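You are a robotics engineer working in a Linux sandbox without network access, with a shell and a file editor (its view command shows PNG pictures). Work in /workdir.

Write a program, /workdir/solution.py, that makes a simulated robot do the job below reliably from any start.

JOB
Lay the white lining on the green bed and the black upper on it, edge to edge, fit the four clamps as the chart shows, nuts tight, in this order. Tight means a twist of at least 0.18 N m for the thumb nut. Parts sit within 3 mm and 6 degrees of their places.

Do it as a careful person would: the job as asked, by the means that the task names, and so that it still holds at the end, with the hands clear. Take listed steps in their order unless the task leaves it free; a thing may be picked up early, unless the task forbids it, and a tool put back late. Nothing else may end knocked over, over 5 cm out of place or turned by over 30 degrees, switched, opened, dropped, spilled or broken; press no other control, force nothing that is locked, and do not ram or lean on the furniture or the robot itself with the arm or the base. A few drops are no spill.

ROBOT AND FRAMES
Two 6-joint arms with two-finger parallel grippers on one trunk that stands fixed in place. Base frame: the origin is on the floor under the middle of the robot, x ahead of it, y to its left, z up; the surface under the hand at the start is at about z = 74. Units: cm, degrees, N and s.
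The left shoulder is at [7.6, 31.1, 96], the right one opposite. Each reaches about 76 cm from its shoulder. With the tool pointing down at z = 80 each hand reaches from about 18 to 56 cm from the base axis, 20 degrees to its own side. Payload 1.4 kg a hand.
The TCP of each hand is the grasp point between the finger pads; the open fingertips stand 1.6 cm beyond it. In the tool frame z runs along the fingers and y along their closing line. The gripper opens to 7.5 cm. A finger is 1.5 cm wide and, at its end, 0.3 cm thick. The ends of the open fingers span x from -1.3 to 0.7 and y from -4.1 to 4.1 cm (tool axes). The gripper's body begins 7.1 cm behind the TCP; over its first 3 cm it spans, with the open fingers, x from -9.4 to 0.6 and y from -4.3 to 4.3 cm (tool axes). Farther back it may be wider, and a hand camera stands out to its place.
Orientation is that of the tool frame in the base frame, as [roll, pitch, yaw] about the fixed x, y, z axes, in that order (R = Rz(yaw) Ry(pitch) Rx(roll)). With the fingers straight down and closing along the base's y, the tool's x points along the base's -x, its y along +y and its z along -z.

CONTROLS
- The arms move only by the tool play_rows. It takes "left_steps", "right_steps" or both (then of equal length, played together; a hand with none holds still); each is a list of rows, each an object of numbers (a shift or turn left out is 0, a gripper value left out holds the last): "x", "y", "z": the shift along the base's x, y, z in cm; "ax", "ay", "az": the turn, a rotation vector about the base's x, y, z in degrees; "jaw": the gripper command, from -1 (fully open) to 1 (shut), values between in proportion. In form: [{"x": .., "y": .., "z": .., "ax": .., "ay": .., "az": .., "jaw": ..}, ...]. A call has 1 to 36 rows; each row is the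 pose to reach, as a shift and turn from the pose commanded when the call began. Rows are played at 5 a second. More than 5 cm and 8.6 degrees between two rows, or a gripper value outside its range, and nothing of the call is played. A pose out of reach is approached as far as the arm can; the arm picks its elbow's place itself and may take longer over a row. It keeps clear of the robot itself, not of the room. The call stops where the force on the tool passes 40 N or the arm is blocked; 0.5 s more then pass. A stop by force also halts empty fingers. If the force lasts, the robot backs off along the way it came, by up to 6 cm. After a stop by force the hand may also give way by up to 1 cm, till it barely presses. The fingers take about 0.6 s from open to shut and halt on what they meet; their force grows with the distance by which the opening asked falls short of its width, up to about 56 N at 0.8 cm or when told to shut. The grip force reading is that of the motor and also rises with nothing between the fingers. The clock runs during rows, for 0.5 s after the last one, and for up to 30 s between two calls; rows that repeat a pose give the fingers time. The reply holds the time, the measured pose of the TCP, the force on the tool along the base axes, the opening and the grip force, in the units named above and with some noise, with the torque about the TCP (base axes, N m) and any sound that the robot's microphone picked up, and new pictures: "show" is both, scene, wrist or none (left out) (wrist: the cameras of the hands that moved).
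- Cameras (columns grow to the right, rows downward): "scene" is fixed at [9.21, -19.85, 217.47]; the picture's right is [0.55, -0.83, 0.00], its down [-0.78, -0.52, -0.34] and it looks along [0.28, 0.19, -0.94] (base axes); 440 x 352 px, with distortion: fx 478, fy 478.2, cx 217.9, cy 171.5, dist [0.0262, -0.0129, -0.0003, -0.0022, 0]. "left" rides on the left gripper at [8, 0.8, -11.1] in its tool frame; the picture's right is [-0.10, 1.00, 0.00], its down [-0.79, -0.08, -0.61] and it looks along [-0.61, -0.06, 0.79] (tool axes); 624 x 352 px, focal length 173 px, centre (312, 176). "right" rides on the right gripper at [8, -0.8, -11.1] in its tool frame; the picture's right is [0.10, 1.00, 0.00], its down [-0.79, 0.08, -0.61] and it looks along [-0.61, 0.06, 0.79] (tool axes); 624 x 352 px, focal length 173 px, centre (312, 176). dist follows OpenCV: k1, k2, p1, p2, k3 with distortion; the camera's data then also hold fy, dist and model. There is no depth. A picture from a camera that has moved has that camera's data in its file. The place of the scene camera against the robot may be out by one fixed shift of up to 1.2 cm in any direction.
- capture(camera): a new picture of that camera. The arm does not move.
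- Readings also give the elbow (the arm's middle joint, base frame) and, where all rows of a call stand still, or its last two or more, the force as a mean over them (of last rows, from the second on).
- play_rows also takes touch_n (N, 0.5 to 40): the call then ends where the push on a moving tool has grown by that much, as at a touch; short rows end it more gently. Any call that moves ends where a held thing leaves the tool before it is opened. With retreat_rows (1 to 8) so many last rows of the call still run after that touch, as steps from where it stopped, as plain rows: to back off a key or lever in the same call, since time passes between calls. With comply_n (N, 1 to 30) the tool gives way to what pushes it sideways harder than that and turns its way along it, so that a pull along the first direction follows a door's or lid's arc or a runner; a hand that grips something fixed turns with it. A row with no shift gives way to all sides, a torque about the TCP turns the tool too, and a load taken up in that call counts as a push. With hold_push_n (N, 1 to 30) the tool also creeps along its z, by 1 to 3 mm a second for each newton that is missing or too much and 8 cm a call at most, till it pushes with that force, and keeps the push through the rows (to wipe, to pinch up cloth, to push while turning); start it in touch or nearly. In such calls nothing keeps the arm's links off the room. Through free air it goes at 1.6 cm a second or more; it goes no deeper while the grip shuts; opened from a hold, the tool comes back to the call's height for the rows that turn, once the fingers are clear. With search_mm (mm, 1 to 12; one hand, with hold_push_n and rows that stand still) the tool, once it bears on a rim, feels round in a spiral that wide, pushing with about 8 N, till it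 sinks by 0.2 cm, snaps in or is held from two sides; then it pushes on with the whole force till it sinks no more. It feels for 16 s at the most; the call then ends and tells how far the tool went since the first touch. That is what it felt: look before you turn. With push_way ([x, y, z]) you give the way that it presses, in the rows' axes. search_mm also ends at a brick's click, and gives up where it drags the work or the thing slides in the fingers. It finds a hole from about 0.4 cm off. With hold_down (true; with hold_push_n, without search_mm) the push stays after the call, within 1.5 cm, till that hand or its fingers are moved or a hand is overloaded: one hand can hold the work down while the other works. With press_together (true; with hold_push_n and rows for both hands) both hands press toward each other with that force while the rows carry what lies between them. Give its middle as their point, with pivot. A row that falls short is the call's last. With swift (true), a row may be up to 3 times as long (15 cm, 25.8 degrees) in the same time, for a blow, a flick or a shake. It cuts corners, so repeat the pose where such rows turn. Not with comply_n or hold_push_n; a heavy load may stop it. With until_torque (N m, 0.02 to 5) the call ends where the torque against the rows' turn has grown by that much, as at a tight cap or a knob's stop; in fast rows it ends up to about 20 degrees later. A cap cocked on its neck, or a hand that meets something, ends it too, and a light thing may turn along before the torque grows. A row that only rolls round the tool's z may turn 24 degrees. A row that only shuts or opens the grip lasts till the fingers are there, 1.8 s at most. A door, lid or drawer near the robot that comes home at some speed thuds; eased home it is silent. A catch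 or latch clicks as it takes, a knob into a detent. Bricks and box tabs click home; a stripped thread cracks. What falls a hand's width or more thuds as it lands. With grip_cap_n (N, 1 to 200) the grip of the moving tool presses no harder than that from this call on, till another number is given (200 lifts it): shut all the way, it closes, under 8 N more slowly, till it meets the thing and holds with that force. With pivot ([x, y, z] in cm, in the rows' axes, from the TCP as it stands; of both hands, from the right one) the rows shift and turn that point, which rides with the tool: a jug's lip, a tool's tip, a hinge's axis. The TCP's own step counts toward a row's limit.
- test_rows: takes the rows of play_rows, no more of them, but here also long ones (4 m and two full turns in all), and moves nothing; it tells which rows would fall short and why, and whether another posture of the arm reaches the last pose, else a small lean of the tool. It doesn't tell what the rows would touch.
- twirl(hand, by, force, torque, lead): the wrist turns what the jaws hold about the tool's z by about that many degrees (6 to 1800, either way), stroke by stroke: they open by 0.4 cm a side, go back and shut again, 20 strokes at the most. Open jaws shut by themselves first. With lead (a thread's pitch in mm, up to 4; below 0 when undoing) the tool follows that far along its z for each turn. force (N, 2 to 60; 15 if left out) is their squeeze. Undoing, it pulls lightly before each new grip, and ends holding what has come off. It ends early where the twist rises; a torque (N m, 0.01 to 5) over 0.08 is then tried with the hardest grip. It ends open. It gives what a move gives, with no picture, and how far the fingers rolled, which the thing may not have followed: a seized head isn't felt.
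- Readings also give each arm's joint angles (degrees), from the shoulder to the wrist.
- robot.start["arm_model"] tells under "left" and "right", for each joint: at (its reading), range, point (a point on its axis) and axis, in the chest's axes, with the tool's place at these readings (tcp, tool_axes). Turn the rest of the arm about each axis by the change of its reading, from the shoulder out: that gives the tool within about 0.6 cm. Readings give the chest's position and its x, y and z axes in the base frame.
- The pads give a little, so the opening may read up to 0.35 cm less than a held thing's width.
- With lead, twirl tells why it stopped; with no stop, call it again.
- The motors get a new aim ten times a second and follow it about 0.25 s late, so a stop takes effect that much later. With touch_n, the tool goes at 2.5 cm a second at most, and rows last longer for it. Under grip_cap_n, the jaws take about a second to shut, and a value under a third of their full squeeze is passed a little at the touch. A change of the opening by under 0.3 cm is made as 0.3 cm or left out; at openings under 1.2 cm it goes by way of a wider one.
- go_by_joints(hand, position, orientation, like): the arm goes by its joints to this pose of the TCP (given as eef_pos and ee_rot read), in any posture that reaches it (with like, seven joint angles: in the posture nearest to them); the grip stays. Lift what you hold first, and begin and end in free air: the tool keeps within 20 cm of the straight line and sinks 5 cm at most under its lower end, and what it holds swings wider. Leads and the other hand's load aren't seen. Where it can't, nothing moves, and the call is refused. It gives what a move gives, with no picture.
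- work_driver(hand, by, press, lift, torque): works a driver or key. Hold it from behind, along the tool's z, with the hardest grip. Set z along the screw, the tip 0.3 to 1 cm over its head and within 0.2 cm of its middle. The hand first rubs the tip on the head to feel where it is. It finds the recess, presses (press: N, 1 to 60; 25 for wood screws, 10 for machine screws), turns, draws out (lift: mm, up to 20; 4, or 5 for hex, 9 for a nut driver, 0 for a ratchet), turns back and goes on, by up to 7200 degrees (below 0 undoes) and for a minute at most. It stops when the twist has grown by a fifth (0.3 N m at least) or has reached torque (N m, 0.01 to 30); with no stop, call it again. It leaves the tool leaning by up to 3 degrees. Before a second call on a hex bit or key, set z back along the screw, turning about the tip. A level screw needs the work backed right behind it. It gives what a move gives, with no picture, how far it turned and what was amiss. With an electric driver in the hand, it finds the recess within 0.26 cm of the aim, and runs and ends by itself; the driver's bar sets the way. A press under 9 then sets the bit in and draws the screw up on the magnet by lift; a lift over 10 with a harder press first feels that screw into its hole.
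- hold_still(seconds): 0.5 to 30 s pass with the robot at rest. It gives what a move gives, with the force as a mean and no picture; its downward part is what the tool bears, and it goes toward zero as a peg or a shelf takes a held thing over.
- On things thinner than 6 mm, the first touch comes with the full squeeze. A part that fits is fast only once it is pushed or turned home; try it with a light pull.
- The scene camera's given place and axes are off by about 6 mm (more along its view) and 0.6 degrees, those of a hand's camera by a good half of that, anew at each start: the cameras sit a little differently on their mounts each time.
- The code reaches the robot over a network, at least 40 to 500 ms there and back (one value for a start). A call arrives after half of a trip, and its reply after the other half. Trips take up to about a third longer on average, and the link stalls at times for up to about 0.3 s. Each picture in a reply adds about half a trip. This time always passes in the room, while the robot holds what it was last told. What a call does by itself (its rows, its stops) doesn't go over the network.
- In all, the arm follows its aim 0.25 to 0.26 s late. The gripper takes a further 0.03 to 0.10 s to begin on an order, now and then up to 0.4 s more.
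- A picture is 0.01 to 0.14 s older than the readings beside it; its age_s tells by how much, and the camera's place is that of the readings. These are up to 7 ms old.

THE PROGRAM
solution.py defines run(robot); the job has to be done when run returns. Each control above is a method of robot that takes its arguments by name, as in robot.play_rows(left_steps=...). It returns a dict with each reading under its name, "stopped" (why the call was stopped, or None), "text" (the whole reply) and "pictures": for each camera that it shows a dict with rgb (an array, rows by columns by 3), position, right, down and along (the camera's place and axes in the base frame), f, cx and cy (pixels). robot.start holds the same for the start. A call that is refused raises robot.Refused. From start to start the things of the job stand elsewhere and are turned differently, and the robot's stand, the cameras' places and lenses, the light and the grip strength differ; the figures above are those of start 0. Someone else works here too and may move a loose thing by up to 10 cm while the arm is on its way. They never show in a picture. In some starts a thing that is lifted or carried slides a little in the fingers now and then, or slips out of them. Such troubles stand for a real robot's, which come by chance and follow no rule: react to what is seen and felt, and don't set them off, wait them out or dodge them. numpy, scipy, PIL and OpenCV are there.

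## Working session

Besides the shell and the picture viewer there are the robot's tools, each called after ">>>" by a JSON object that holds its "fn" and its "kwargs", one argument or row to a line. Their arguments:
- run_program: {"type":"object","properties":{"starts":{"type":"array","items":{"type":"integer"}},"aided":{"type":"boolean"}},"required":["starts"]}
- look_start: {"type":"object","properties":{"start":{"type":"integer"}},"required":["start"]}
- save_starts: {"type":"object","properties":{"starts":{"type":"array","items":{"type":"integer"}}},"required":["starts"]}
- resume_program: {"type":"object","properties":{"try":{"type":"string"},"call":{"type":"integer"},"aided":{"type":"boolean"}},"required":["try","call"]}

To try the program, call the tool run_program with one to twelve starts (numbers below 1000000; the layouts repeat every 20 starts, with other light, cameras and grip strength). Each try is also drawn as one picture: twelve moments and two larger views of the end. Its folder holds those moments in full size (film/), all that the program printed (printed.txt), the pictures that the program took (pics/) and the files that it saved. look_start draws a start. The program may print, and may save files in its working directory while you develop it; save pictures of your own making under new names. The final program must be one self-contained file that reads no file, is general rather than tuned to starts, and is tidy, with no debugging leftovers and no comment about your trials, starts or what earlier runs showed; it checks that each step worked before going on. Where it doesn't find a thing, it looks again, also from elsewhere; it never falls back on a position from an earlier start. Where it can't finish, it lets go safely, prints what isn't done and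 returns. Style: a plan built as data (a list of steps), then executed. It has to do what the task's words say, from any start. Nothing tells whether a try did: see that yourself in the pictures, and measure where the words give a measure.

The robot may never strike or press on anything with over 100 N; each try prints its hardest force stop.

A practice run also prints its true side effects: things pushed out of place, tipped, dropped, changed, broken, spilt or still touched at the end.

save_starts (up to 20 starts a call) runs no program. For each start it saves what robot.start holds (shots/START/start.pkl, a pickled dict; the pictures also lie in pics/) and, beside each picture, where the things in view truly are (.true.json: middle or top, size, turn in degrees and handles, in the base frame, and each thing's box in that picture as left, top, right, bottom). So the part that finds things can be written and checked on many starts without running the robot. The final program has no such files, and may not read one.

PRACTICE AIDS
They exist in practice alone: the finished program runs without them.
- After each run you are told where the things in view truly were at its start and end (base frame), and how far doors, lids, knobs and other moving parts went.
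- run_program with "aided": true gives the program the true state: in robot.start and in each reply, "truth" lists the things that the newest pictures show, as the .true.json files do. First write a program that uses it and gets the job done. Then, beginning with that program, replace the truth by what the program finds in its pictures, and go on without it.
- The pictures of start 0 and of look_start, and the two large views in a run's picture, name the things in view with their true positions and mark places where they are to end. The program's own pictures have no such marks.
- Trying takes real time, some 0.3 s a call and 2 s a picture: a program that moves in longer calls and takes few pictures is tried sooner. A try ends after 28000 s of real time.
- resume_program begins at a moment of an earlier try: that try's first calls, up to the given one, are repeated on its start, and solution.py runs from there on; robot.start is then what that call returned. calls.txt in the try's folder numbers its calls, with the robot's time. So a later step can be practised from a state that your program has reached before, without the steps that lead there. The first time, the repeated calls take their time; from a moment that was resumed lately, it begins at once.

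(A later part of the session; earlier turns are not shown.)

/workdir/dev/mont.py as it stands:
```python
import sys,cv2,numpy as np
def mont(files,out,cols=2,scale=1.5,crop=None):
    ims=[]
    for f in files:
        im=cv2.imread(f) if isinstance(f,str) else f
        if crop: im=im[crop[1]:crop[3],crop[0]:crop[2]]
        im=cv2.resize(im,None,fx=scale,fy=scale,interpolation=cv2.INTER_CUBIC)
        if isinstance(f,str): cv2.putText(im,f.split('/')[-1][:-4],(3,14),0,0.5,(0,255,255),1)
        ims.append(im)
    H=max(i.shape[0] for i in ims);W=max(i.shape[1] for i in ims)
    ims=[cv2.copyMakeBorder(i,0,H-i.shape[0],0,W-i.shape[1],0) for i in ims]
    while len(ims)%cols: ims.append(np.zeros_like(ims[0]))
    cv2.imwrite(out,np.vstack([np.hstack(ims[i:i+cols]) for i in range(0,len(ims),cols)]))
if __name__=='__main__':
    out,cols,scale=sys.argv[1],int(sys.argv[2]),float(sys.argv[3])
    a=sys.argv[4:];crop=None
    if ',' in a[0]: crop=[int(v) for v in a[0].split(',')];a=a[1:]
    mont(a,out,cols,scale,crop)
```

```bash
cd /workdir && cat src/75_fitter.py
```

```text
# ---------------------------------------------------------------- fitting a clamp or a nut

MOVES, SEARCHES, OFFERS, TAPS, STROKES = 24, 6, 6, 8, 45
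FULL_GRIP = 200
RUNNING_GAP, FREE_GAP = NUT.width - 0.55, NUT.width + 1.5
TIGHT = 0.18


def likeliest_spot(misses, reach):
    """Where best to aim beside a stud as it is seen, given the spots that were not in its reach."""
    spots = np.moveaxis(np.mgrid[-0.8:0.81:0.04, -0.8:0.81:0.04], 0, -1)
    chance = (1 + (spots ** 2).sum(-1) / 0.3 ** 2) ** -3
    for miss in misses:
        chance *= 1 - 0.75 * np.exp(-(np.linalg.norm(spots - miss, axis=-1) / reach) ** 4)
    return spots.reshape(-1, 2)[ndimage.gaussian_filter(chance, 3).argmax()]


class Fitter:
    """Takes a clamp or a nut off the table and fits it on one stud."""

    kind = None

    def __init__(self, bench, index):
        self.bench, self.rig, self.index = bench, bench.rig, index
        self.planner = Planner(bench, self.kind, index)
        self.arm = self.grasp = self.held = None
        self.misses = {arm: [] for arm in bench.arms}
        self.drifts = []

    @property
    def holds(self):
        return abs(self.arm.gap - self.grasp.width) < 0.45

    @property
    def frame(self):
        """The frame of the held part, at its foot."""
        return self.arm.tool @ self.held

    @property
    def height(self):
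        return self.frame[2, 3]

    def recognise(self, view, position):
        """The loose part at this position, with what the view adds to it; None if it is gone."""
        self.bench.notice(view)
        return next((part for part in self.bench.loose
                     if part.kind is self.kind and part.is_at(position, 2.5)), None)

    def find_again(self, move):
        """Goes over the part and looks. Its frame for the grasp, or None if it isn't as planned."""
        arm, part, frame = self.arm, move.part, move.frame
        for height in (HOVER,) if part.sure else (10, HOVER):
            tool = frame @ self.grasp.before
            back = arm.outward(tool[:3, 3]) * (HOVER - height) / 2
            self.bench.travel(arm, arm.eased(shifted(tool, height * UP + back)),
                              gap=self.grasp.gap, show="wrist")
            view = self.bench.look(arm)
            part = self.recognise(view, frame[:3, 3])
            if part is None or not part.sure and height == HOVER:
                self.bench.forget(frame[:3, 3])
                return None
            seen = fit_part(view, self.kind, part.frame, flat_spread(1, 0.2), (6, 4, 3, 2))
            step = difference(seen.frame, frame) * [1, 1, 1, 0, 0, self.kind is CLAMP]
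            frame = nudged(frame, step)
            if (abs(step[5]) > 25 * DEG or seen.match < 0.5 and height == HOVER
                    or not self.planner.allows(arm, self.grasp, frame, part)):
                return None
        self.bench.loose.remove(part)
        return arm.tool @ inverse(view.tool) @ frame

    def see_held(self, view):
        """The held part's pose in the tool frame as the view shows it; None if it is askew."""
        world, view.camera = view.camera, self.grasp.tool @ view.mount
        frame = self.fit_held(view) if self.holds else None
        view.camera = world
        return None if frame is None else inverse(self.grasp.tool) @ frame

    def take(self, move):
        """Picks the part up, fingertips on the floor, so that its height in the hand is known."""
        self.arm, self.grasp = arm, grasp = move.arm, move.grasp
        frame = self.find_again(move)
        if frame is None:
            return False
        tool = frame @ grasp.before
        self.rig.go(arm, shifted(tool, HOVER * UP), shifted(tool, 2.1 * UP), stride=1.5)
        self.rig.trim(arm, shifted(tool, 2.1 * UP), within=0.15, tries=2)
        self.rig.press(arm, tool, 1.5, stride=0.9)
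        self.rig.stay(arm, hold=1, gap=0, grip_cap_n=FULL_GRIP,
                      show="wrist" if move.rest is None else "none")
        if not self.holds:
            self.let_go(grasp.gap)
            self.look_round()
            return False
        self.held = self.see_held(self.rig.view(arm)) if move.rest is None else None
        self.bench.held[arm] = self.kind, inverse(grasp.tool)
        self.rig.go(arm, shifted(tool, HOVER * UP), stride=1.5)
        return True

    def let_go(self, gap):
        self.bench.held.pop(self.arm, None)
        self.rig.relax(self.arm, gap=gap)
        tool = self.arm.tool
        self.rig.go(self.arm, shifted(tool, 2 * UP), self.arm.eased(shifted(tool, HOVER * UP)),
                    stride=1.2, show="wrist")

    def look_round(self):
        self.bench.notice(self.bench.look(self.arm))

    def set_down(self, rest):
        tool = rest @ self.grasp.tool
        self.bench.travel(self.arm, shifted(tool, HOVER * UP))
        if self.holds:
            self.rig.press(self.arm, tool, 1.0, stride=0.9)
            self.let_go(self.grasp.gap)
            self.bench.loose.append(Part(self.kind, rest))
            self.look_round()

    def rake(self, part):
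        """Draws a part that no grasp reaches nearer, with the fingertips. Tells if it tried."""
        self.arm = arm = min(self.bench.arms, key=lambda arm: arm.radius(part.position))
        raking = self.planner.raking(arm, part)
        if raking is None:
            return False
        lookout = shifted(raking[0], 7 * UP - 4 * arm.outward(part.position))
        self.bench.travel(arm, arm.eased(lookout), gap=0, show="wrist")
        view = self.bench.look(arm)
        seen = self.recognise(view, part.position)
        if seen is None or not seen.sure:
            self.bench.forget(part.position)
            return True
        raking = self.planner.raking(arm, seen, raking[2:])
        if raking is not None:
            first, last = (arm.tool @ inverse(view.tool) @ tool for tool in raking[:2])
            self.rig.go(arm, shifted(first, HOVER * UP), shifted(first, 2 * UP), stride=1.5)
            self.rig.press(arm, first, 2.5)
            stroke = difference(last, first)[:3]
            self.rig.play({arm: between(arm.aim, shifted(arm.aim, stroke), 0.7)})
            self.rig.relax(arm)
            self.rig.go(arm, shifted(arm.tool, 2 * UP + 0.7 * unit(-stroke)),
                        shifted(arm.tool, 7 * UP), stride=2, show="wrist")
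            self.bench.loose.remove(seen)
            self.look_round()
        return True

    def offer(self, yaw):
        """Holds the part just over its stud. Gives its frame on the stud; None if it has slid."""
        arm = self.arm
        top = flat_pose([*self.bench.seat(self.index, 0)[:2, 3], yaw], STUD_TOP_Z)
        tool = shifted(top, 0.6 * UP) @ inverse(self.held)
        if np.linalg.norm(difference(tool, arm.tool)[:2]) > 2:
            self.bench.travel(arm, shifted(tool, 1.4 * UP))
        else:
            self.rig.go(arm, shifted(arm.tool, (STUD_TOP_Z + 2 - self.height) * UP),
                        shifted(tool, 1.4 * UP), stride=1.2)
        self.rig.go(arm, tool, stride=0.5, hold=2, show="wrist")
        view = self.rig.view(arm)
        held = self.see_held(view)
        if held is None or np.linalg.norm(difference(held, self.held)[:3]) > 0.2:
            return None
        view.hide(apply(held, self.kind.corners), view.mount)
        self.bench.look(arm, view)
        return arm.tool @ inverse(view.tool) @ top

    def tap(self, top, spot):
        """Sets the part down at this spot beside the stud's top as seen; gives where it landed."""
        aim = spot - np.sum(self.drifts, 0) / (len(self.drifts) + 1)
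        self.rig.tap(self.arm, shifted(top, [*aim, 0]), self.held)
        landed = difference(self.frame, top)[:2]
        self.drifts.append(landed - aim)
        return landed

    def lower(self, z, force):
        """Lowers the part straight down to this height, and tells whether it got there."""
        self.rig.press(self.arm, shifted(self.arm.tool, (z - self.height) * UP), force, 0.4)
        return self.height < z + 0.3

    def twist(self, axis, angle, stride=7 * DEG, **options):
        """Turns the held part about the upright through this point, aiming for its height."""
        yaws = place_of(self.frame)[2] + np.linspace(0, angle, 2 + int(abs(angle) / stride))[1:]
        tools = [flat_pose([*axis[:2], yaw], axis[2]) @ inverse(self.held) for yaw in yaws]
        return self.rig.go(self.arm, *tools, pressing=True, **options)

    def carry_out(self, move):
        """Makes one move; tells whether the part is on its stud after it."""
        self.drifts = []
        taken = self.take(move)
        if taken and self.held is not None and self.mount():
            return True
        if not taken or move.rest is None:
            self.planner.note_failure(move)
        if taken and self.holds:
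            self.set_down(self.planner.best_rest(self.arm, self.grasp)
                          if move.rest is None else move.rest)
        return False

    def recover(self, trouble):
        """Gets the hand free after a move that it couldn't finish."""
        print("Trying another way, as %s." % trouble)
        if self.arm in self.bench.held and self.holds:
            self.set_down(self.planner.best_rest(self.arm, self.grasp))

    def run(self):
        searches = 0
        for _ in range(MOVES):
            move = self.planner.best_move()
            try:
                if move is not None and self.carry_out(move):
                    self.bench.fitted.append((self.kind, self.index))
                    return
                parts = [part for part in self.bench.loose if part.kind is self.kind]
                if move is None and not any(self.rake(part) for part in parts):
                    if searches == SEARCHES:
                        break
                    self.bench.search(searches)
                    searches += 1
            except Trouble as trouble:
                if move is not None:
                    self.planner.note_failure(move)
                self.recover(trouble)
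            if self.bench.held.pop(self.arm, None):
                print("A %s has slipped out of the fingers." % self.kind.name)
                self.bench.search(1)
        raise Trouble("no %s can be brought onto this stud" % self.kind.name)


class ClampFitter(Fitter):
    """Sets a clamp over its stud and its pin, down onto the plate."""

    kind = CLAMP

    def fit_held(self, view):
        spread = np.array([0.7, 0.1, 0.01, 0, 0, 2 * DEG])
        part = max((fit_part(view, CLAMP, pose([x, 0, 0]), spread, (6, 4, 3, 2, 2))
                    for x in (0, -0.5, 0.5)), key=lambda part: part.match)
        return part.frame if part.match > 0.55 else None

    def find_stud(self, top):
        """Taps round the stud's top till the clamp sinks over it."""
        for _ in range(TAPS):
            landed = self.tap(top, likeliest_spot(self.misses[self.arm], 0.15))
            if self.height < top[2, 3] - 0.15:
                if self.lower(top[2, 3] - 0.75, 1.5):
                    return True
                top = shifted(top, (self.height - top[2, 3]) * UP)
            self.misses[self.arm].append(landed)
        return False

    def find_pin(self, top):
        """Lowers the clamp on its stud, turning it to and fro if it comes down on the pin."""
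        axis = self.frame[:3, 3]
        for angle in np.array([0, 2, -2, 4, -4, 7, -7]) * DEG:
            if angle:
                self.twist([*axis[:2], self.height - 0.3], angle - difference(self.frame, top)[5])
            if np.hypot(*difference(self.frame, top)[:2]) > 0.8:
                return False
            if self.lower(PLATE_Z, 3):
                return True
        return False

    def mount(self):
        for _ in range(OFFERS):
            top = self.offer(place_of(self.bench.seat(self.index, 0))[2])
            if top is None:
                return False
            if self.find_stud(top) and self.find_pin(top):
                self.let_go(CLAMP.width + 1.5)
                return True
            self.rig.relax(self.arm)
        return False


class NutFitter(Fitter):
    """Starts a nut on its stud, runs it down stroke by stroke, and tightens it."""

    kind = NUT
    first = last = axis = None

    def fit_held(self, view):
        """Finds the nut's far rim; the jaws centre it sideways."""
        shifts, rim = np.outer(np.arange(-1, 1.01, 0.02), [1, 0, 0]), circle(1, 72)[np.r_[-8:9]]
        inner, outer = (view.sample(view.channels["brass"], view.project(
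            shifts[:, None] + at_height(radius * rim, 1.34))[0]) for radius in (1.08, 1.32))
        contrast = (inner - outer).mean(1)
        return pose(shifts[contrast.argmax()]) if contrast.max() > 3 else None

    def start(self):
        """Turns the nut onto the thread, till a light pull doesn't lift it."""
        for _ in range(OFFERS):
            top = self.offer(self.first)
            if top is None:
                return False
            spot = likeliest_spot(self.misses[self.arm], 0.25)
            for attempt in range(TAPS):
                landed = self.tap(top, spot)
                if np.linalg.norm(landed - spot) < 0.12 + 0.015 * attempt:
                    break
            self.axis = top[:3, 3] + [*landed, 0]
            self.twist(self.axis - 0.7 * UP, max(self.last - self.first, -110 * DEG))
            before = self.height
            self.rig.go(self.arm, shifted(self.arm.tool, 1.1 * UP), stride=0.5, pressing=True,
                        hold=2)
            if self.holds and self.height < before + 0.5:
                return True
            self.misses[self.arm].append(landed)
        return False

    def swing(self, yaw, gap, **options):
        """Sets the fingers to this gap, and swings the hand round the stud to this yaw."""
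        arm, middle = self.arm, (self.first + self.last) / 2
        now = middle + wrapped(place_of(self.frame)[2] - middle)
        yaws = np.linspace(now, yaw, 2 + int(abs(yaw - now) / (20 * DEG)))[1:]
        tools = [flat_pose([*self.axis[:2], part], self.axis[2]) @ inverse(self.held)
                 for part in yaws]
        aims, runs = self.rig.route(arm, tools, 3.5, swift=True)
        arrived = self.rig.play({arm: [arm.aim] + aims}, gap=gap, swift=True, **options)
        if arrived and gap > NUT.width:
            arm.infer_aim(runs)
        return arrived

    def tighten(self):
        """Turns the nut on in small steps with the full grip; tells whether it got tight."""
        self.swing(min(self.first, (self.first + self.last) / 2 + 50 * DEG), FREE_GAP)
        self.rig.stay(self.arm, hold=1, gap=0)
        firm = 0
        for _ in range(int(min(self.first - self.last, 110 * DEG) / (7 * DEG))):
            self.twist(self.axis, -6 * DEG, hold=2)
            firm += self.arm.moment[2] > 1.8 * TIGHT
            if self.arm.moment[2] > 2.7 * TIGHT or firm == 5:
                return True
        return False

    def mount(self):
        self.first, self.last, _ = self.planner.stroke(self.arm, self.grasp.tool)
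        if not self.start():
            return False
        self.bench.held.pop(self.arm)
        self.rig.relax(self.arm)
        for _ in range(STROKES):
            self.swing(self.first, FREE_GAP)
            ran = self.swing(self.last, RUNNING_GAP, until_torque=0.2)
            if not ran or self.arm.moment[2] > 1.5 * TIGHT:
                self.rig.relax(self.arm)
                if self.tighten():
                    self.let_go(FREE_GAP)
                    return True
        self.let_go(FREE_GAP)
        raise Trouble("a nut doesn't get tight")
```

```bash
cd /workdir && cat src/50_bench.py; cat dev/pk.sh dev/pl.sh; cat dev/xp.py | head -120
```

```text
# ---------------------------------------------------------------- the bench

# Places of the hand from the middle of its own shoulder line: x, y outward, z, yaw outward, pitch.
LOOKOUTS = [(30, 19, 96, 0, 0), (36, 19, 100, -30, 10), (28, 24, 100, -50, 15),
            (38, 30, 100, 30, 15)]
PARK = (27, 45, 96, 0, 0)
# The same in the pallet's frame.
PALLET_VIEWS = [(0, 10, 90, -10, 0), (-3, 8, 84, -80, 0), (3, 11, 82, -110, 0),
                (-4, -4, 84, -120, 15), (-9, 7, 82, -40, 0), (-6, -3, 83, 45, 15)]


def stance(arm, x, y, z, yaw, pitch):
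    return tool_pose([x, arm.sign * y, z], arm.sign * yaw * DEG, pitch * DEG)


class Bench:
    """What is known of the things on the table, and the looks and ways that rest on it."""

    def __init__(self, rig):
        self.rig = rig
        self.arms = list(rig.arms.values())
        self.pallet = self.chart = None
        self.bare_spots = []
        self.laid = []
        self.loose = []
        self.fitted = []
        self.held = {}

    def seat(self, index, z):
        return self.pallet @ flat_pose(SEATS[index], z)

    def floor(self, point):
        """The height of what a part stands on at this place."""
        local = apply(inverse(self.pallet), point)
        for polygon, z in ((BED, BED_Z + 0.5), (PLATE, PLATE_Z)):
            if depth_inside(polygon, [local])[0] > 0:
                return z
        return TABLE_Z

    def fitted_solids(self):
        return [apply(self.seat(index, PLATE_Z + CLAMP.height * (kind is NUT)), kind.corners)
                for kind, index in self.fitted]

    def obstacles(self, apart_from=None):
        """The convex things on the table, each as its corners."""
        solids = self.fitted_solids() + [apply(part.frame, part.kind.corners)
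                                         for part in self.loose if part is not apart_from]
        if self.chart is not None:
            solids.append(apply(self.chart, CHART))
        if self.pallet is not None:
            solids += [apply(self.pallet, prism(polygon, TABLE_Z - 1, top)) for polygon, top in
                       ((PLATE, PLATE_Z), (BRACKETS, PLATE_Z), (BED, BED_Z + 0.65))]
            solids += [apply(self.seat(index, PLATE_Z), prism(circle(0.3, 8) - [x, 0], 0, top))
                       for index in range(len(SEATS))
                       for x, top in ((0, STUD_TOP_Z - PLATE_Z), (PIN_BEHIND_STUD, 1.7))]
        return solids

    def clearance(self, frames, points, apart_from=None, floors=None):
        """For each frame, how near these points of it come to anything; 3 or more counts as 3.

        Given the floor that each frame stands on, only what rises above that floor counts.
        """
        world = points @ frames[:, :3, :3].transpose(0, 2, 1) + frames[:, None, :3, 3]
        gaps = np.full(world.shape[:2], 3.0)
        if floors is None:
            gaps, floors = np.minimum(gaps, world[..., 2] - TABLE_Z), np.zeros(len(frames))
        for solid in self.obstacles(apart_from):
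            near = ((world > solid.min(0) - 3) & (world < solid.max(0) + 3)).all(-1)
            near[solid[:, 2].max() < floors + 0.3] = False
            if near.any():
                faces = spatial.ConvexHull(solid).equations
                outside = (world[near] @ faces[:, :3].T + faces[:, 3]).max(1)
                gaps[near] = np.minimum(gaps[near], outside)
        return gaps.min(1)

    def way(self, arm, goal, attempt=0):
        """Poses that lead to the goal through free air, by joints, drawn back where needed."""
        def drawn_back(tool):
            radius = np.clip(arm.radius(tool[:3, 3]), 28, 38)
            position = arm.points[0] + radius * arm.outward(tool[:3, 3])
            return tool_pose([*position[:2], TRUNK[2] + 3], yaw_of(tool))

        start, points = arm.tool, hand_points(arm.gap)
        if arm in self.held:
            kind, held = self.held[arm]
            points = np.vstack([points, apply(held, kind.corners)])
        needed = min(1.5, self.clearance(np.array([start, goal]), points).min() - 0.3)
        ways = []
        for stops in ([], [shifted(start, 2 * UP), shifted(goal, 2 * UP)], [drawn_back(goal)],
                      [drawn_back(start)], [drawn_back(start), drawn_back(goal)])[2 * attempt:]:
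            joints = np.vstack([arm.joints, arm.postures(np.array(stops + [goal]))])
            if not (arm.margin(joints[1:]) > DEG).all():
                continue
            poses = [arm.true_chain(between_joints)[0] for first, last in zip(joints, joints[1:])
                     for between_joints in np.linspace(
                         first, last, 2 + int(np.abs(last - first).max() / (7 * DEG)))[1:]]
            poses[-1] = goal
            close_set = [tool for first, last in zip([start] + poses, poses)
                         for tool in between(first, last, 1.0)]
            if self.clearance(np.array(close_set), points).min() > needed:
                ways.append((np.sum(~arm.reaches(np.array(poses), arm.gap, DEG)), poses))
                if not ways[-1][0]:
                    break
        if not ways:
            raise Trouble("the %s arm finds no free way to %s" % (arm.side, goal[:3, 3].round()))
        return min(ways, key=lambda way: way[0])[1]

    def travel(self, arm, goal, **options):
        """Takes one hand to a goal, with the other out of its way."""
        goals = {arm: goal}
        for other in self.arms:
            park = stance(other, *PARK)
            if other is not arm and np.linalg.norm(difference(park, other.tool)[:3]) > 8:
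                self.travel_both({other: park})
        self.travel_both(goals, **options)

    def travel_both(self, goals, **options):
        for attempt in range(3):
            if self.rig.go_both({arm: self.way(arm, goal, attempt) for arm, goal in goals.items()},
                                stride=4.5, **options):
                return
        raise Trouble("a hand is stopped on its way")

    def landmarks(self, covered):
        return [Body(self.pallet @ pose(BED_Z * UP), BED_OUTLINE, "green",
                     check=green_beside(-1) if covered else None),
                Body(self.pallet @ pose(PLATE_Z * UP), PLATE_OUTLINE, "steel")]

    def look(self, arm, view=None, covered=False, pressing=False):
        """A view from where the hand is. What it shows of the pallet calibrates a free arm."""
        view = view or self.rig.view(arm)
        if self.chart is not None:
            view.hide(apply(self.chart, CHART))
        if pressing:
            view.covariance = view.covariance + np.diag([0.15 ** 2] * 3 + [(0.4 * DEG) ** 2] * 3)
        marks = self.landmarks(covered or bool(self.laid))
        expected = view.camera, view.covariance
        if len(arm.sightings) < 3:
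            fit(view, marks[:1], (10, 6, 4))
            view.covariance = expected[1]
        seen, information = fit(view, marks, (4, 3, 2.5))
        matched = sum(mark.matched for mark in marks)
        if matched <= max(15, 0.6 * sum(mark.good.sum() for mark in marks)):
            view.camera, view.covariance = expected
        elif not pressing:
            arm.sightings.append((arm.joints, arm.play, seen, information))
            arm.calibrate()
        return view

    def sight_bed(self, arm):
        """The view from here and the bed's pose in it, by the arm's own readings; or None."""
        self.rig.see_fingers(arm, self.rig.view(arm))
        view = self.rig.view(arm)
        place = find_flat(view, view.tint("green"), BED, BED_Z, view.tool[:2, 3], 40)
        if place is not None:
            bed = Body(flat_pose(place, BED_Z), BED_OUTLINE, "green",
                       np.r_[3, 3, 2, 5 * DEG, 5 * DEG, 10 * DEG])
            fit(view, [bed], (12, 8, 5, 3), move_camera=False)
            if bed.match > 0.7 and bed.matched > 50:
                return view, bed.frame

    def find_pallet(self):
        """Finds the pallet with both hands. From then on all poses are as the pallet has them."""
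        for lookout in LOOKOUTS:
            self.travel_both({arm: stance(arm, *lookout) for arm in self.arms},
                             gap=FULL_GAP, show="wrist")
            sights = {arm: self.sight_bed(arm) for arm in self.arms}
            if all(sights.values()):
                break
        else:
            raise Trouble("the pallet isn't in sight")
        first, second = (bed for _, bed in sights.values())
        self.pallet = flat_pose(place_of(nudged(first, difference(second, first) / 2)), 0)
        for arm, (view, bed) in sights.items():
            view.camera = self.pallet @ pose(BED_Z * UP) @ inverse(bed) @ view.camera
            self.look(arm, view)

    def calibrate(self, side):
        """Looks at the bare pallet from postures like those of the work to come."""
        arm = self.rig.arms[side]
        for view in PALLET_VIEWS:
            goal = arm.eased(self.pallet @ stance(arm, *view))
            self.travel(arm, goal, gap=FULL_GAP, show="wrist")
            if len(arm.finger_sightings) < 4:
                self.rig.see_fingers(arm, self.rig.view(arm))
            self.look(arm)
        if len(arm.sightings) < 4:
            raise Trouble("the %s hand doesn't see the pallet clearly" % arm.side)

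    def overlook(self, attempt=0):
        """A view of the far half of the table from each hand; other attempts look from elsewhere."""
        aside, yaw = [(25, 0), (32, 15), (18, -15)][attempt % 3]
        self.travel_both({arm: arm.eased(shifted(stance(arm, 42, aside, 97, yaw, 25),
                                                 [0, self.pallet[1, 3], 0]))
                          for arm in self.arms}, gap=FULL_GAP, show="wrist")
        return [self.look(arm) for arm in self.arms]

    def find_chart(self):
        for attempt in range(3):
            self.chart = find_chart(self.overlook(attempt), self.pallet)
            if self.chart is not None:
                return
        raise Trouble("the chart isn't in sight")

    def notice(self, view):
        """Brings the list of loose parts up to date with what this view shows."""
        for solid in self.fitted_solids():
            view.hide(solid)
        found = [part for kind in (CLAMP, NUT) for part in find_parts(view, kind, self.floor)
                 if part.sure or not any(part.is_at(spot, 3) for spot in self.bare_spots)]
        for known in self.loose:
            twins = [part for part in found
                     if part.kind is known.kind and part.is_at(known.position, 2.5)]
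            if not twins:
                if not known.in_plain_sight(view):
                    found.append(known)
            elif known.sure and not twins[0].sure:
                found[found.index(twins[0])] = known
        self.loose = found

    def forget(self, position):
        """Notes that what looked like a part from afar is none."""
        self.bare_spots.append(position)
        self.loose = [part for part in self.loose if part.sure or not part.is_at(position, 3)]

    def search(self, attempt):
        """Looks over the far and the near half of the table for loose parts."""
        for view in self.overlook(attempt):
            self.notice(view)
        if attempt:
            self.bare_spots = []
            lookout = LOOKOUTS[attempt % len(LOOKOUTS)]
            self.travel_both({arm: stance(arm, *lookout) for arm in self.arms}, show="wrist")
            for arm in self.arms:
                self.notice(self.look(arm))

    def stand_clear(self):
        """Sets down whatever a hand still holds, and takes both hands away from the work."""
        for arm in self.arms:
            try:
                if arm.grip > 5 and arm.gap > 0.15:
                    below = shifted(arm.aim, (TABLE_Z + TIP - arm.tool[2, 3]) * UP)
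                    self.rig.play({arm: between(arm.aim, below, 1.0)}, touch_n=8)
                    self.rig.relax(arm, gap=arm.gap + 2)
                if arm.tool[2, 3] < STUD_TOP_Z + 4:
                    self.rig.play({arm: between(arm.aim, shifted(arm.aim, 4 * UP), 1.0)})
                self.travel_both({arm: stance(arm, *PARK)})
            except (Trouble, self.rig.robot.Refused) as trouble:
                print("The %s hand stays where it is, as %s." % (arm.side, trouble))
#!/bin/bash
# one line per fitted part
for d in /workdir/runs/$1*; do echo "== ${d##*/}"; awk '
/MOVE/{printf "%s:%s%s ",$2,$3,($0~/seat/?"":">rest")}
/NOT AS PLANNED/{printf "NAP "} /TAKE False/{printf "TAKEFAIL "} /HELD None/{printf "HELDNONE "} / SLID$/{printf "SLID "}
/ offer /{printf "o"} / tap /{printf "."} /lower False/{printf "x"} /STARTED False/{printf "NOSTART "}
/RAKE/{printf "RAKE "} /PRINT|Trouble|Error/{printf "%s ",substr($0,1,110)}
/ twist -6 /{match($0,/Mz [-0-9.]+/);mz=substr($0,RSTART+3,RLENGTH-3)}
/FITTED/{printf " %s%s@%s%s",substr($5,1,1),$6,$2,($5=="nut"?" Mz" mz:"")} /seat est-true/{match($0,/\[[^]]*\]/);s=substr($0,RSTART,RLENGTH);gsub(/ +/," ",s);printf " %s | ",s}
/^END/{printf "%s",$0}' $d/out.txt | sed 's/\b0\././g; s/  */ /g'; echo; done
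#!/bin/bash
# compact parts log
R=${1:-$(ls -d /workdir/runs/*| tail -1)}; echo $R
grep -v "capture\| look \|TRUE\|SNAP\|  seen \|push [lr]" $R/out.txt | sed 's/  */ /g; s/ w[0-9]* / /; s/ F \[[^]]*\]//; s/\[ 0\. -0\. /[/; s/\[-0\. 0\. /[/; s/known.*//' | cut -c1-${W:-150}
def gname(g):
    t=g.tool;return 'y%.0fp%.0f%s'%(yaw_of(t)/DEG,np.arcsin(t[:2,2]@[np.cos(yaw_of(t)),np.sin(yaw_of(t))])/DEG,'' if np.allclose(g.tool,g.before) else 's%.0f'%(wrapped(yaw_of(g.before)-yaw_of(t))/DEG))
def pal(p): return apply(inverse(G['bench'].pallet),p)
def part_truth(kind,frame,tag):
    t=true_part(kind,frame[:3,3])
    if t is None: out('      ',tag,'no truth');return
    f=true_frame(t);e=difference(frame,f)
    out('      ',tag,'est-true',e[:3],'yaw %.1f'%(e[5]/DEG) if kind is CLAMP else '','true at',pal(f[:3,3]),'tilt',t.get('tilt'))
def wrap(cls,name,after,before=None):
    f=getattr(cls,name)
    def g(self,*a,**kw):
        if before: before(self,*a,**kw)
        r=f(self,*a,**kw);after(self,r,*a,**kw);return r
    setattr(cls,name,g)
def _move(self,m):
    out(stamp(),'PLAN',self.kind.name,self.index,'known',[(p.kind.name[0],*pal(p.position)[:2].round(),'S' if p.sure else '?') for p in self.bench.loose].__repr__().replace('np.float64','').replace('(','').replace('.0)','').replace("'",'').replace(',',''))
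    if m: out('    MOVE',m.arm.side[0],gname(m.grasp),pal(m.frame[:3,3])[:2],'->','seat' if m.rest is None else pal(m.rest[:3,3])[:2],'cost %.1f'%m.cost)
wrap(Planner,'best_move',_move)
wrap(Fitter,'find_again',lambda s,r,m:out(stamp(),'NOT AS PLANNED') if r is None else part_truth(s.kind,r,'found'))
def _held(s,r,view):
    out(stamp(),'HELD',None if r is None else brief(difference(s.grasp.tool@r,np.eye(4))),'gap',s.arm.gap,'z %.2f'%(s.arm.tool@(inverse(s.grasp.tool) if r is None else r))[2,3])
    if r is not None: part_truth(s.kind,s.arm.tool@r,'held')
    G['views'].append(dict(n=G['robot'].n,held=True,kind=s.kind.name,grasp=s.grasp.tool,side=s.arm.side,pic=dict(rgb=view.rgb.astype(np.uint8),f=view.focal,cx=view.centre[0],cy=view.centre[1]),cov=view.covariance,cam=view.camera,mount=view.mount,gap=s.arm.gap,truth=G['robot'].truth,P=G['P'],pallet=s.bench.pallet))
wrap(Fitter,'see_held',_held)
def where(s,tag):
    e=difference(s.arm.tool@s.held,s.bench.seat(s.index,PLATE_Z))
    out(stamp(),tag,e[:3],'yaw %.1f'%(e[5]/DEG) if s.kind is CLAMP else 'yaw %.0f'%(place_of(s.arm.tool@s.held)[2]/DEG),'F',s.arm.force,'Mz',s.arm.moment[2],'gap',s.arm.gap,s.arm.grip)
wrap(Fitter,'take',lambda s,r,m:out(stamp(),'TAKE',r,s.arm.gap))
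wrap(Fitter,'offer',lambda s,r,*a:out(stamp(),'SLID') if r is None else where(s,'offer goal %s'%difference(r,s.bench.seat(s.index,0))[:2]))
wrap(Fitter,'lower',lambda s,r,*a:where(s,'lower %s'%r))
wrap(Fitter,'tap',lambda s,r,top,spot:out(stamp(),'tap',spot,'landed',r,'z %.2f'%(s.height-STUD_TOP_Z)))
wrap(Fitter,'twist',lambda s,r,ax,a,*b,**k:where(s,'twist %.0f'%(a/DEG)))
wrap(NutFitter,'start',lambda s,r,*a:where(s,'STARTED %s'%r))
wrap(NutFitter,'swing',lambda s,r,*a,**k:where(s,'swing %s'%r) if a[1]<3 or not r else None)
def _done(s,r):
    out(stamp(),'FITTED',s.kind.name,s.index);part_truth(s.kind,s.bench.seat(s.index,PLATE_Z+1.6*(s.kind is NUT)),'seat');cloth_truth()
wrap(Fitter,'run',_done)
wrap(Layer,'slide',lambda s,r,*a:out(stamp(),'SLID cloth'))
wrap(Layer,'smooth',lambda s,r,*a:out(stamp(),'SMOOTHED'))
wrap(Layer,'put_down',lambda s,r,*a,**k:out(stamp(),'LET GO'))
def print(*a): out('PRINT',*a)
wrap(Fitter,'rake',lambda s,r,p:out(stamp(),'RAKE',r,(inverse(s.bench.pallet)@p.frame)[:2,3],'true',[(t['centre'],t['yaw']) for t in truths('clamp') if t['centre'][0]>58]))
wrap(Planner,'raking',lambda s,r,arm,p,*a:out(stamp(),'raking',None if r is None else ('lean %.0f roll %.0f beyond %.1f'%(np.arccos(-r[0][2,2])/DEG,r[2]/DEG,arm.radius(apply(r[0],[.3,0,1.6]))-arm.radius(p.position)))))
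```

```bash
cd /workdir && ls runs/068_start107 | head; ls runs/068_start107 | wc -l; grep -n "slipped\|Trying\|Done\|Giving" runs/068_start107/printed.txt
```

```text
calls.txt
calls2.txt
film
film.png
out.txt
pics
printed.txt
snap16.pkl
snap193.pkl
snap194.pkl
20
```

```bash
cd /workdir && W=170 dev/pl.sh runs/068_start107 | grep -v "swing\|twist\| tap \|lower" | tail -90; cat dev/harness.py | head -150
```

```text
376 t879 PLAN nut 0 
 MOVE r y-0p0 [ 19.53 -36.9 ] -> seat cost 4.1
377 t882 NOT AS PLANNED
377 t882 TAKE False 4.78
377 t882 PLAN nut 0 
 MOVE r y-0p44 [ 33.3 -27.85] -> [-6. 21.5] cost 12.5
 found est-true [0.45 0.17 0.01] true at [ 33.1 -27.82 74. ] tilt 0
 ! 383 play_rows stopped in row 5 (right hand): the held thing left the tool; the commanded pose is now the measured one ['stopped in row 5 (right hand): the held thing l
383 t896 TAKE True 0.0
PRINT A nut has slipped out of the fingers.
385 t902 PLAN nut 0 
 MOVE r y-0p8 [ 19.58 -36.97] -> seat cost 4.7
387 t909 NOT AS PLANNED
387 t909 TAKE False 4.8
387 t909 PLAN nut 0 
 MOVE r y-0p44 [ 34.36 -26.88] -> [-6. 21.5] cost 14.4
 found est-true [0.22 0.05 0. ] true at [ 34.1 -27.12 74. ] tilt 0
392 t920 TAKE True 2.4
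398 t935 PLAN nut 0 
 MOVE l y-0p0 [-5.97 21.12] -> seat cost 0.8
 found est-true [ 0.08 -0.12 0.02] true at [-6.2 21.08 74. ] tilt 0
404 t950 HELD [0.02 0. 0. ] [0. 0. 0.] gap 2.45 z 73.92
 held est-true [ 0.13 -0.12 -0.08] true at [-6.2 21.08 74. ] tilt 0
405 t952 TAKE True 2.45
407 t957 HELD [0. 0. 0.] [0. 0. 0.] gap 2.45 z 77.48
 held est-true [ 0.18 -0.14 -0.02] true at [-8.9 8.38 77.5 ] tilt 0
407 t957 offer goal [ 0.04 -0.09] [0.04 0.31 2.73] yaw 62 Mz 0.0 gap 2.45 55.2
410 t965 STARTED True [ 0.13 -0.11 2.26] yaw -48 Mz 0.07 gap 2.38 55.3
 ! 431 play_rows stopped in row 11 (left hand): the torque grew by the amount asked; the commanded pose is now the measured one ['stopped in row 11 (left hand): the torqu
439 t1061 FITTED nut 0
 seat est-true [ 0.05 0.02 -0.03] true at [-8.8 7.98 76.4 ] tilt 0
DONE 439 t1061 fit the toe left nut
439 t1061 PLAN nut 1 
439 t1061 raking None
439 t1061 RAKE False [ 39.2 -11.88] true []
440 t1065 PLAN nut 1 
440 t1065 raking None
440 t1065 RAKE False [ 39.2 -11.88] true []
442 t1070 PLAN nut 1 
 MOVE r y-0p0 [ 19.51 -37.04] -> seat cost 4.1
444 t1077 NOT AS PLANNED
444 t1077 TAKE False 4.78
444 t1077 PLAN nut 1 
444 t1077 raking None
444 t1077 RAKE False [ 39.2 -11.88] true []
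446 t1085 PLAN nut 1 
 MOVE r y-0p8 [ 19.59 -36.79] -> seat cost 4.6
448 t1091 NOT AS PLANNED
448 t1091 TAKE False 4.78
448 t1091 PLAN nut 1 
448 t1091 raking None
448 t1091 RAKE False [ 39.2 -11.88] true []
450 t1096 PLAN nut 1 
 MOVE r y-0p15 [ 19.54 -37.15] -> seat cost 5.0
453 t1104 NOT AS PLANNED
453 t1104 TAKE False 4.78
453 t1104 PLAN nut 1 
453 t1104 raking None
453 t1104 RAKE False [ 39.2 -11.88] true []
455 t1110 PLAN nut 1 
 MOVE r y-0p0 [ 19.73 -37.33] -> seat cost 5.2
457 t1117 NOT AS PLANNED
457 t1117 TAKE False 4.78
457 t1117 PLAN nut 1 
457 t1117 raking None
457 t1117 RAKE False [ 39.2 -11.88] true []
459 t1124 PLAN nut 1 
 MOVE r y-0p8 [ 19.49 -37.01] -> seat cost 5.6
461 t1130 NOT AS PLANNED
461 t1130 TAKE False 4.78
461 t1130 PLAN nut 1 
461 t1130 raking None
461 t1130 RAKE False [ 39.2 -11.88] true []
Traceback (most recent call last):
 File "solution.py", line 2383, in run
 try: experiment(G['bench'],st)
 ~~~~~~~~~~^^^^^^^^^^^^^^^
 File "solution.py", line 2482, in experiment
 action(b,*arguments);out('DONE',stamp(),name)
 ~~~~~~^^^^^^^^^^^^^^
 File "solution.py", line 2281, in fit_on_stud
 fitter(bench, index).run()
 ~~~~~~~~~~~~~~~~~~~~~~~~^^
 File "solution.py", line 2422, in g
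 r=f(self,*a,**kw);after(self,r,*a,**kw);return r
 File "solution.py", line 2143, in run
 raise Trouble("no %s can be brought onto this stud" % self.kind.name)
<run_path>.Trouble: no nut can be brought onto this stud

END 461 t1130 w1759


# ================================================================ development harness
import pickle, time, traceback, io
np.set_printoptions(precision=2,suppress=True,linewidth=220)
def out(*a):
    with open('out.txt','a') as f: f.write(' '.join(map(str,a))+'\n')
class Logged:
    def __init__(s,robot,base=0):
        s._r=robot;s.n=base;s.start=robot.start;s.Refused=robot.Refused;s.t0=time.time();s.last=robot.start;s.truth=robot.start.get('truth',[]);s.calls=[]
    def __getattr__(s,name):
        f=getattr(s._r,name)
        def g(**kw):
            r=f(**kw);s.n+=1
            if 'time_s' in r: s.last=r
            if r.get('truth') and r.get('pictures'): s.truth=r['truth']
            extra=[l[:260] for l in r['text'].split('\n') if l and not l.startswith(('left_','right_','time_s','chest','left joints','right joints','pictures','left picture','right picture'))]
            if extra or r.get('stopped'): out('   !',s.n,name,r.get('stopped'),extra)
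            if 'time_s' in r: open('calls2.txt','a').write('%d %.1f %s L %.2f %.0f R %.2f %.0f\n'%(s.n,r['time_s'],name,r['left_finger_gap'],r['left_grip_force'],r['right_finger_gap'],r['right_grip_force']))
            return r
        return g
class Pk(pickle.Pickler):
    def persistent_id(s,o):
        if isinstance(o,Logged): return 'ROBOT'
        if isinstance(o,(type,Kind,Cloth)) or callable(o):
            for k,v in globals().items():
                if v is o: return k
class Upk(pickle.Unpickler):
    def persistent_load(s,k): return G['robot'] if k=='ROBOT' else globals()[k]
G={'views':[]}
def stamp(): r=G['robot'];return '%d t%.0f w%.0f'%(r.n,r.last['time_s'],time.time()-r.t0)
def snap(**kw):
    b=G['bench'];reply=b.rig.reply;b.rig.reply=None
    with open('snap%d.pkl'%G['robot'].n,'wb') as f: Pk(f).dump(dict(bench=b,P=G['P'],**kw))
    b.rig.reply=reply;out('SNAP',stamp(),{k:v for k,v in kw.items() if k=='step'})
def say(arm,tag='',*more):
    T=arm.tool;Q=inverse(G['bench'].pallet)@T if G['bench'].pallet is not None else T
    out(stamp(),tag,arm.side[0],Q[:3,3],'yaw %.1f tilt'%(yaw_of(Q)/DEG),Q[:2,2]/DEG,'F',arm.force,'M',arm.moment,'gap',arm.gap,arm.grip,*more)
def truths(name): return [t for t in G['robot'].truth if name in t['name']]
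def to_world(frame): return G['bench'].pallet@inverse(flat_pose(G['P'],0))@frame
def true_frame(t): return to_world(flat_pose([*t['centre'][:2],t['yaw']*DEG+np.pi],t['centre'][2]-t['size'][2]/2)@pose([0.1*('clamp' in t['name']),0,0]))
def true_part(kind,near):
    ts=truths('finger clamp' if kind is CLAMP else 'thumb nut')
    if ts: return min(ts,key=lambda t:np.linalg.norm(true_frame(t)[:3,3]-near))
OWN=np.array([(9.3,-10.9),(9.3,10.9),(-8.8,4.8),(-8.8,-4.8)])
def cloth_truth():
    for t in truths('junior'):
        c=np.array(t['own_corners'])
        if abs(t['centre'][1]-G['P'][1])<15: out('      TRUE',t['name'][7:],(c[:,:2]-G['P'][:2]-OWN).round(1).tolist(),c[:,2],'top',t['top_z'],'open',t['lies_open'],'c',(np.array(t['centre'][:2])-G['P'][:2]-[1,0]).round(1))
def true_place(name):
    c=np.array(truths(name)[0]['own_corners'])[:,:2];m=OWN.mean(0);s=(OWN-m).T@(c-c.mean(0))
    yaw=np.arctan2(s[0,1]-s[1,0],s[0,0]+s[1,1]);return to_world(flat_pose(np.r_[c.mean(0)-turn([0,0,yaw])[:2,:2]@m,yaw],0))
def brief(step): return '%s %s'%(step[:3].round(2),(step[3:]/DEG).round(1))
_look=Bench.look
def look(self,arm,view=None,*a,**kw):
    view=view or self.rig.view(arm);C0=view.camera;cov=view.covariance;n=len(arm.sightings)
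    v=_look(self,arm,view,*a,**kw)
    say(arm,'look','| cam moved',brief(difference(v.camera,C0)),'used' if len(arm.sightings)>n else 'UNUSED')
    G["robot"].truth=G["robot"].truth
    G['views'].append(dict(n=G['robot'].n,side=arm.side,pic=dict(rgb=v.rgb.astype(np.uint8),f=v.focal,cx=v.centre[0],cy=v.centre[1]),prior=C0,cov=cov,cam=v.camera,mount=v.mount,gap=arm.gap,truth=G['robot'].truth,P=G['P'],pallet=self.pallet,joints=arm.joints,play=arm.play,errors=arm.errors))
    return v
Bench.look=look
def setup(robot):
    if robot.start['time_s']>1:
        tr_,call=open('/workdir/dev/resume.txt').read().split()[:2]
        G['robot']=Logged(robot,int(call))
        st=Upk(open('/workdir/runs/%s/snap%s.pkl'%(tr_,call),'rb')).load()
        G['bench'],G['P']=st['bench'],st['P'];G['bench'].rig.reply=robot.start
        return st
    G['robot']=Logged(robot);G['bench']=Bench(Rig(G['robot']));G['P']=np.zeros(3)
    for t in robot.start.get('truth',[]):
        if 'lining' in t['name']: G['P']=np.array([t['centre'][0]+2.5,t['centre'][1]-31.48,0])
        if 'upper' in t['name']: G['P']=np.array([t['centre'][0]+2.5,t['centre'][1]+31.52,0])
    return {}
def run(robot):
    st=setup(robot)
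    try: experiment(G['bench'],st)
    except Exception: out(traceback.format_exc()[-1500:])
    out('END',stamp())
    pickle.dump(G['views'],open('views.pkl','wb'))
```

```bash
cd /workdir && W=170 dev/pl.sh runs/068_start107 | grep -v "swing\|twist\| tap \|lower" | grep -n "slipped" ; W=190 dev/pl.sh runs/068_start107 | grep -v "swing\|twist\| tap \|lower" | grep -B14 -A8 "slipped" | head -40; grep -l "left the tool" runs/*/out.txt | tr '\n' ' '; cat dev/vw.py
```

```text
138:PRINT A nut has slipped out of the fingers.
162:PRINT A nut has slipped out of the fingers.
 ! 310 play_rows stopped in row 12 (right hand): the torque grew by the amount asked; the commanded pose is now the measured one ['stopped in row 12 (right hand): the torque grew by the amou
321 t724 FITTED nut 2
 seat est-true [-0.01 -0.08 -0.03] true at [ 3.1 11.38 76.4 ] tilt 0
DONE 321 t724 fit the heel left nut
321 t724 PLAN nut 3 
 MOVE r y-0p0 [ 18.2 -32.51] -> seat cost 1.6
 found est-true [0.03 0.07 0. ] true at [ 18.2 -32.22 74. ] tilt 0
326 t734 HELD [-0.08 0. 0. ] [0. 0. 0.] gap 2.38 z 74.06
 held est-true [0.15 0.03 0.06] true at [ 17.9 -32.32 74. ] tilt 0
 ! 327 play_rows stopped in row 4 (right hand): the held thing left the tool; the commanded pose is now the measured one ['stopped in row 4 (right hand): the held thing left the tool; the co
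327 t736 TAKE True 0.0
329 t740 HELD None gap 0.0 z 77.75
329 t740 SLID
329 t740 STARTED False [0. 0.05 2.98] yaw 131 Mz 0.07 gap 0.0 41.3
PRINT A nut has slipped out of the fingers.
331 t751 PLAN nut 3 
 MOVE r y-0p8 [ 19.23 -14.91] -> seat cost 2.9
 found est-true [0.08 0.1 0. ] true at [ 19. -15.22 74. ] tilt 0
338 t764 HELD [-0.06 0. -0. ] [0. 0. 0.] gap 2.47 z 73.97
 held est-true [ 0.05 0.31 -0.03] true at [ 19. -15.22 74. ] tilt 0
339 t766 TAKE True 2.47
341 t770 HELD [-0.04 0. -0. ] [0. 0. 0.] gap 2.47 z 77.75
 held est-true [-0.03 0.16 0.05] true at [ 2.9 -11.52 77.7 ] tilt 1
--
344 t778 STARTED True [ 0.08 -0.07 2.25] yaw 21 Mz -0.02 gap 2.45 54.5
 ! 365 play_rows stopped in row 11 (right hand): the torque grew by the amount asked; the commanded pose is now the measured one ['stopped in row 11 (right hand): the torque grew by the amou
376 t879 FITTED nut 3
 seat est-true [ 0.01 0.12 -0.03] true at [ 3.1 -11.42 76.4 ] tilt 0
DONE 376 t879 fit the heel right nut
376 t879 PLAN nut 0 
 MOVE r y-0p0 [ 19.53 -36.9 ] -> seat cost 4.1
377 t882 NOT AS PLANNED
377 t882 TAKE False 4.78
377 t882 PLAN nut 0 
 MOVE r y-0p44 [ 33.3 -27.85] -> [-6. 21.5] cost 12.5
 found est-true [0.45 0.17 0.01] true at [ 33.1 -27.82 74. ] tilt 0
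 ! 383 play_rows stopped in row 5 (right hand): the held thing left the tool; the commanded pose is now the measured one ['stopped in row 5 (right hand): the held thing left the tool; the co
383 t896 TAKE True 0.0
PRINT A nut has slipped out of the fingers.
385 t902 PLAN nut 0 
runs/043_start19/out.txt runs/058_start3/out.txt runs/059_start2/out.txt runs/068_start107/out.txt import sys,pickle,cv2,numpy as np
sys.path.insert(0,'/workdir/dev')
from mont import mont
ims=[]
crop=[int(v) for v in sys.argv[1].split(',')];scale=float(sys.argv[2]);cols=int(sys.argv[3])
for a in sys.argv[4:]:
    run,ns=a.split(':');V=pickle.load(open(f'/workdir/runs/{run}/views.pkl','rb'))
    for n in ns.split(','):
        v=[v for v in V if v['n']==int(n)][-1]
        im=cv2.resize(np.ascontiguousarray(v['pic']['rgb'][crop[1]:crop[3],crop[0]:crop[2],::-1]),None,fx=scale,fy=scale,interpolation=cv2.INTER_CUBIC)
        cv2.putText(im,f'{run} {n}',(3,14),0,0.5,(0,255,255),1);ims.append(im)
mont(ims,'/tmp/m.png',cols,1)
```

View /workdir/runs/068_start107/film.png

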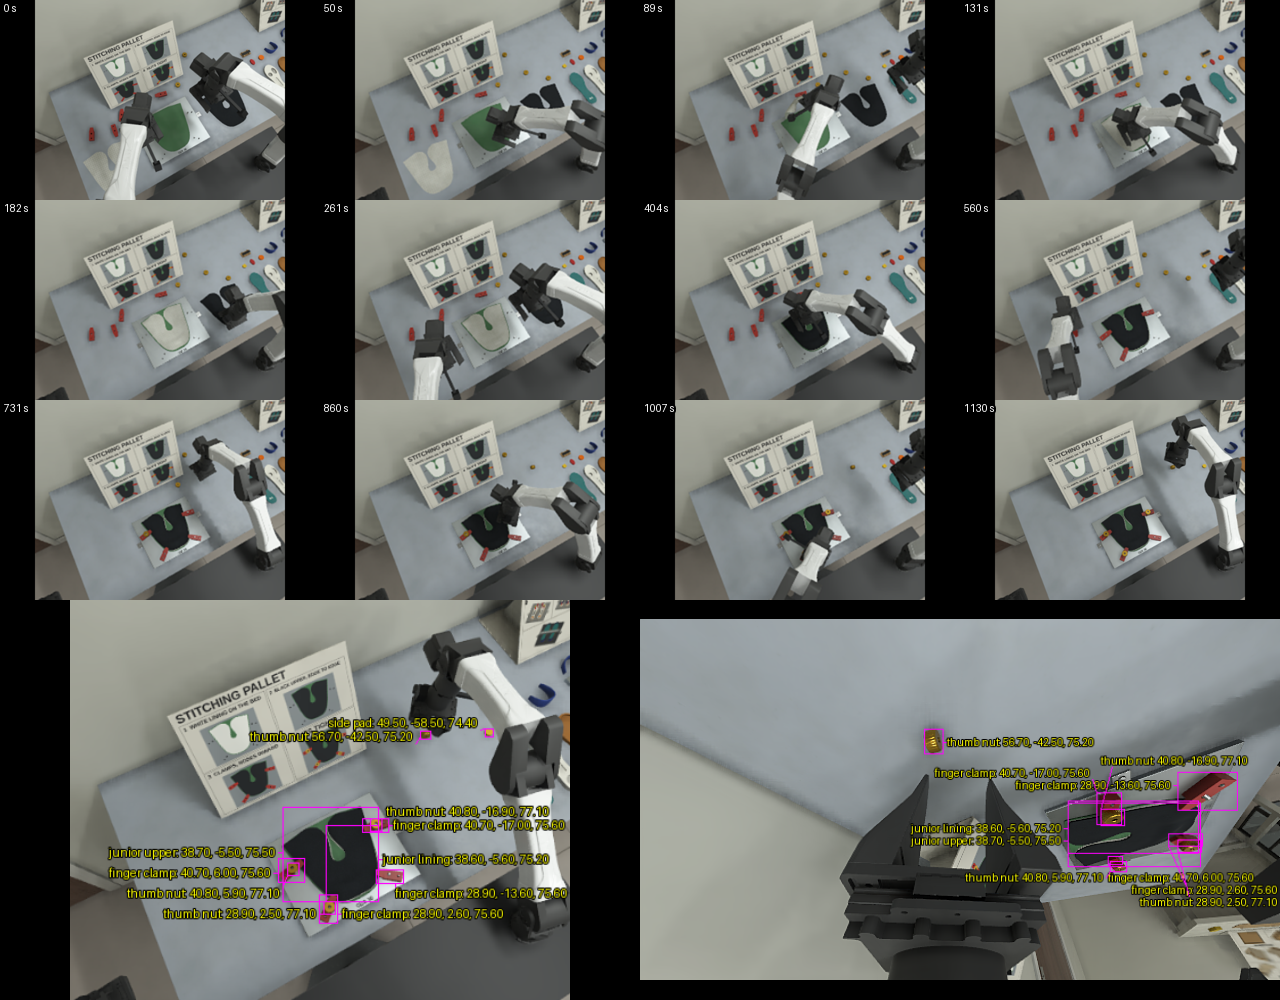

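```bash
cd /workdir && for r in 043_start19 058_start3 059_start2; do echo == $r; grep -B4 -A10 "left the tool" runs/$r/out.txt | grep -v " look \|capture" | sed 's/  */ /g' | cut -c1-200 | head -24; done; python3 dev/vw.py 212,40,412,200 3 2 068_start107:377,387,444,453
```

```text
== 043_start19
 ! 143 play_rows stopped in row 2 (right hand): the held thing left the tool; the commanded pose is now the measured one ['stopped in row 2 (right hand): the held thing left the tool; the commanded po
 seen upper NONE
 TRUE lining [[-0.2, 0.2], [-0.1, 0.1], [0.1, -0.3], [0.2, 0.3]] [75.5 75.2 75.2 75.4] top 75.8 open 1.0 c [-0.1 0.1]
Traceback (most recent call last):
 File "solution.py", line 1561, in run
 try: experiment(G['bench'],st)
 ~~~~~~~~~~^^^^^^^^^^^^^^^
 File "solution.py", line 1592, in experiment
 if k==0: L.lift_again(aim);aim=L.goal@inverse(seen)@aim
 ~~~~~~~^^^^^^
== 058_start3
231 t431 w942 PLAN clamp 3 known [c 34 35 S) c 20 35 S) c 15 9 S) n 12 -36 ?) n 15 -18 S)]
 MOVE l y-90p37 [20.3 35.46] -> [ -6. -21.5] cost 16.6
 found est-true [ 0.24 0.09 -0.01] yaw 0.5 true at [20.1 35.28 74. ] tilt 0
 ! 237 play_rows stopped in row 5 (left hand): the held thing left the tool; the commanded pose is now the measured one ['stopped in row 5 (left hand): the held thing left the tool; the commanded pose
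237 t447 w968 TAKE True 0.0
PRINT A clamp has slipped out of the fingers.
239 t453 w982 PLAN clamp 3 known [c 15 9 S) n 17 -31 ?) n 12 -36 ?) c 24 35 ?) n -4 -46 S) n 15 -18 S) c 34 35 S)]
 MOVE r y180p44 [15.29 8.57] -> [ -6. -21.5] cost 16.5
241 t463 w997 NOT AS PLANNED
== 059_start2
14 t42 w71 push r [ -9.25 -31.11 75.74] yaw 90.1 tilt [-0.12 -0.24] F [-0.88 1.62 10.16] M [0.23 0.08 0. ] gap 4.0 0.1 {'hold': 7, 'hold_push_n': 9} aim below 2.06
15 t46 w84 push r [ -8.84 -31.5 75.75] yaw 90.0 tilt [ 0.78 -1.23] F [-1.68 1.69 12.3 ] M [ 0.2 -0.05 0.04] gap 0.98 20.1 {'hold': 1, 'hold_push_n': 9, 'gap': 0, 'grip_cap_n': 20, 'show': 'wrist'} aim
 ! 16 play_rows stopped in row 4 (right hand): the held thing left the tool; the commanded pose is now the measured one ['stopped in row 4 (right hand): the held thing left the tool; the commanded pos
T 0 [-6, 4, 9, 0] top0 74.3 r 30 at [-5.85 0.06 0.14] yaw 90.1 tilt [-0.1 -0.2] gap 0.98 20 | heel [-0.5 0.05] yaw 2.6 toe [ 0.75 -0.45] | LAID [ 0.6 -0.3] yaw -1.1 splay 0.2 gap 0.00 n 19
26 t74 w126 push r [ -7.85 -31.08 75.81] yaw 89.1 tilt [-0.07 -0.12] F [-0.46 1.81 8.58] M [ 0.19 0.06 -0.01] gap 5.4 0.1 {'hold': 7, 'hold_push_n': 7} aim below 1.88
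27 t78 w142 push r [ -7.62 -31.5 75.79] yaw 89.0 tilt [ 0.62 -1.23] F [-1.76 1.67 11.01] M [ 0.17 0. -0.01] gap 1.23 16.3 {'hold': 1, 'hold_push_n': 7, 'gap': 0, 'grip_cap_n': 20, 'show': 'wrist'} aim
T 5 [-5.2, 5.5, 7, 0] top0 74.5 r 31 at [-5.11 0.19 0.21] yaw 90.2 tilt [-0.1 -0.1] gap 1.23 16 | heel [-1.06 -0.42] yaw 0.8 toe [1.22 0.12] FAIL
```

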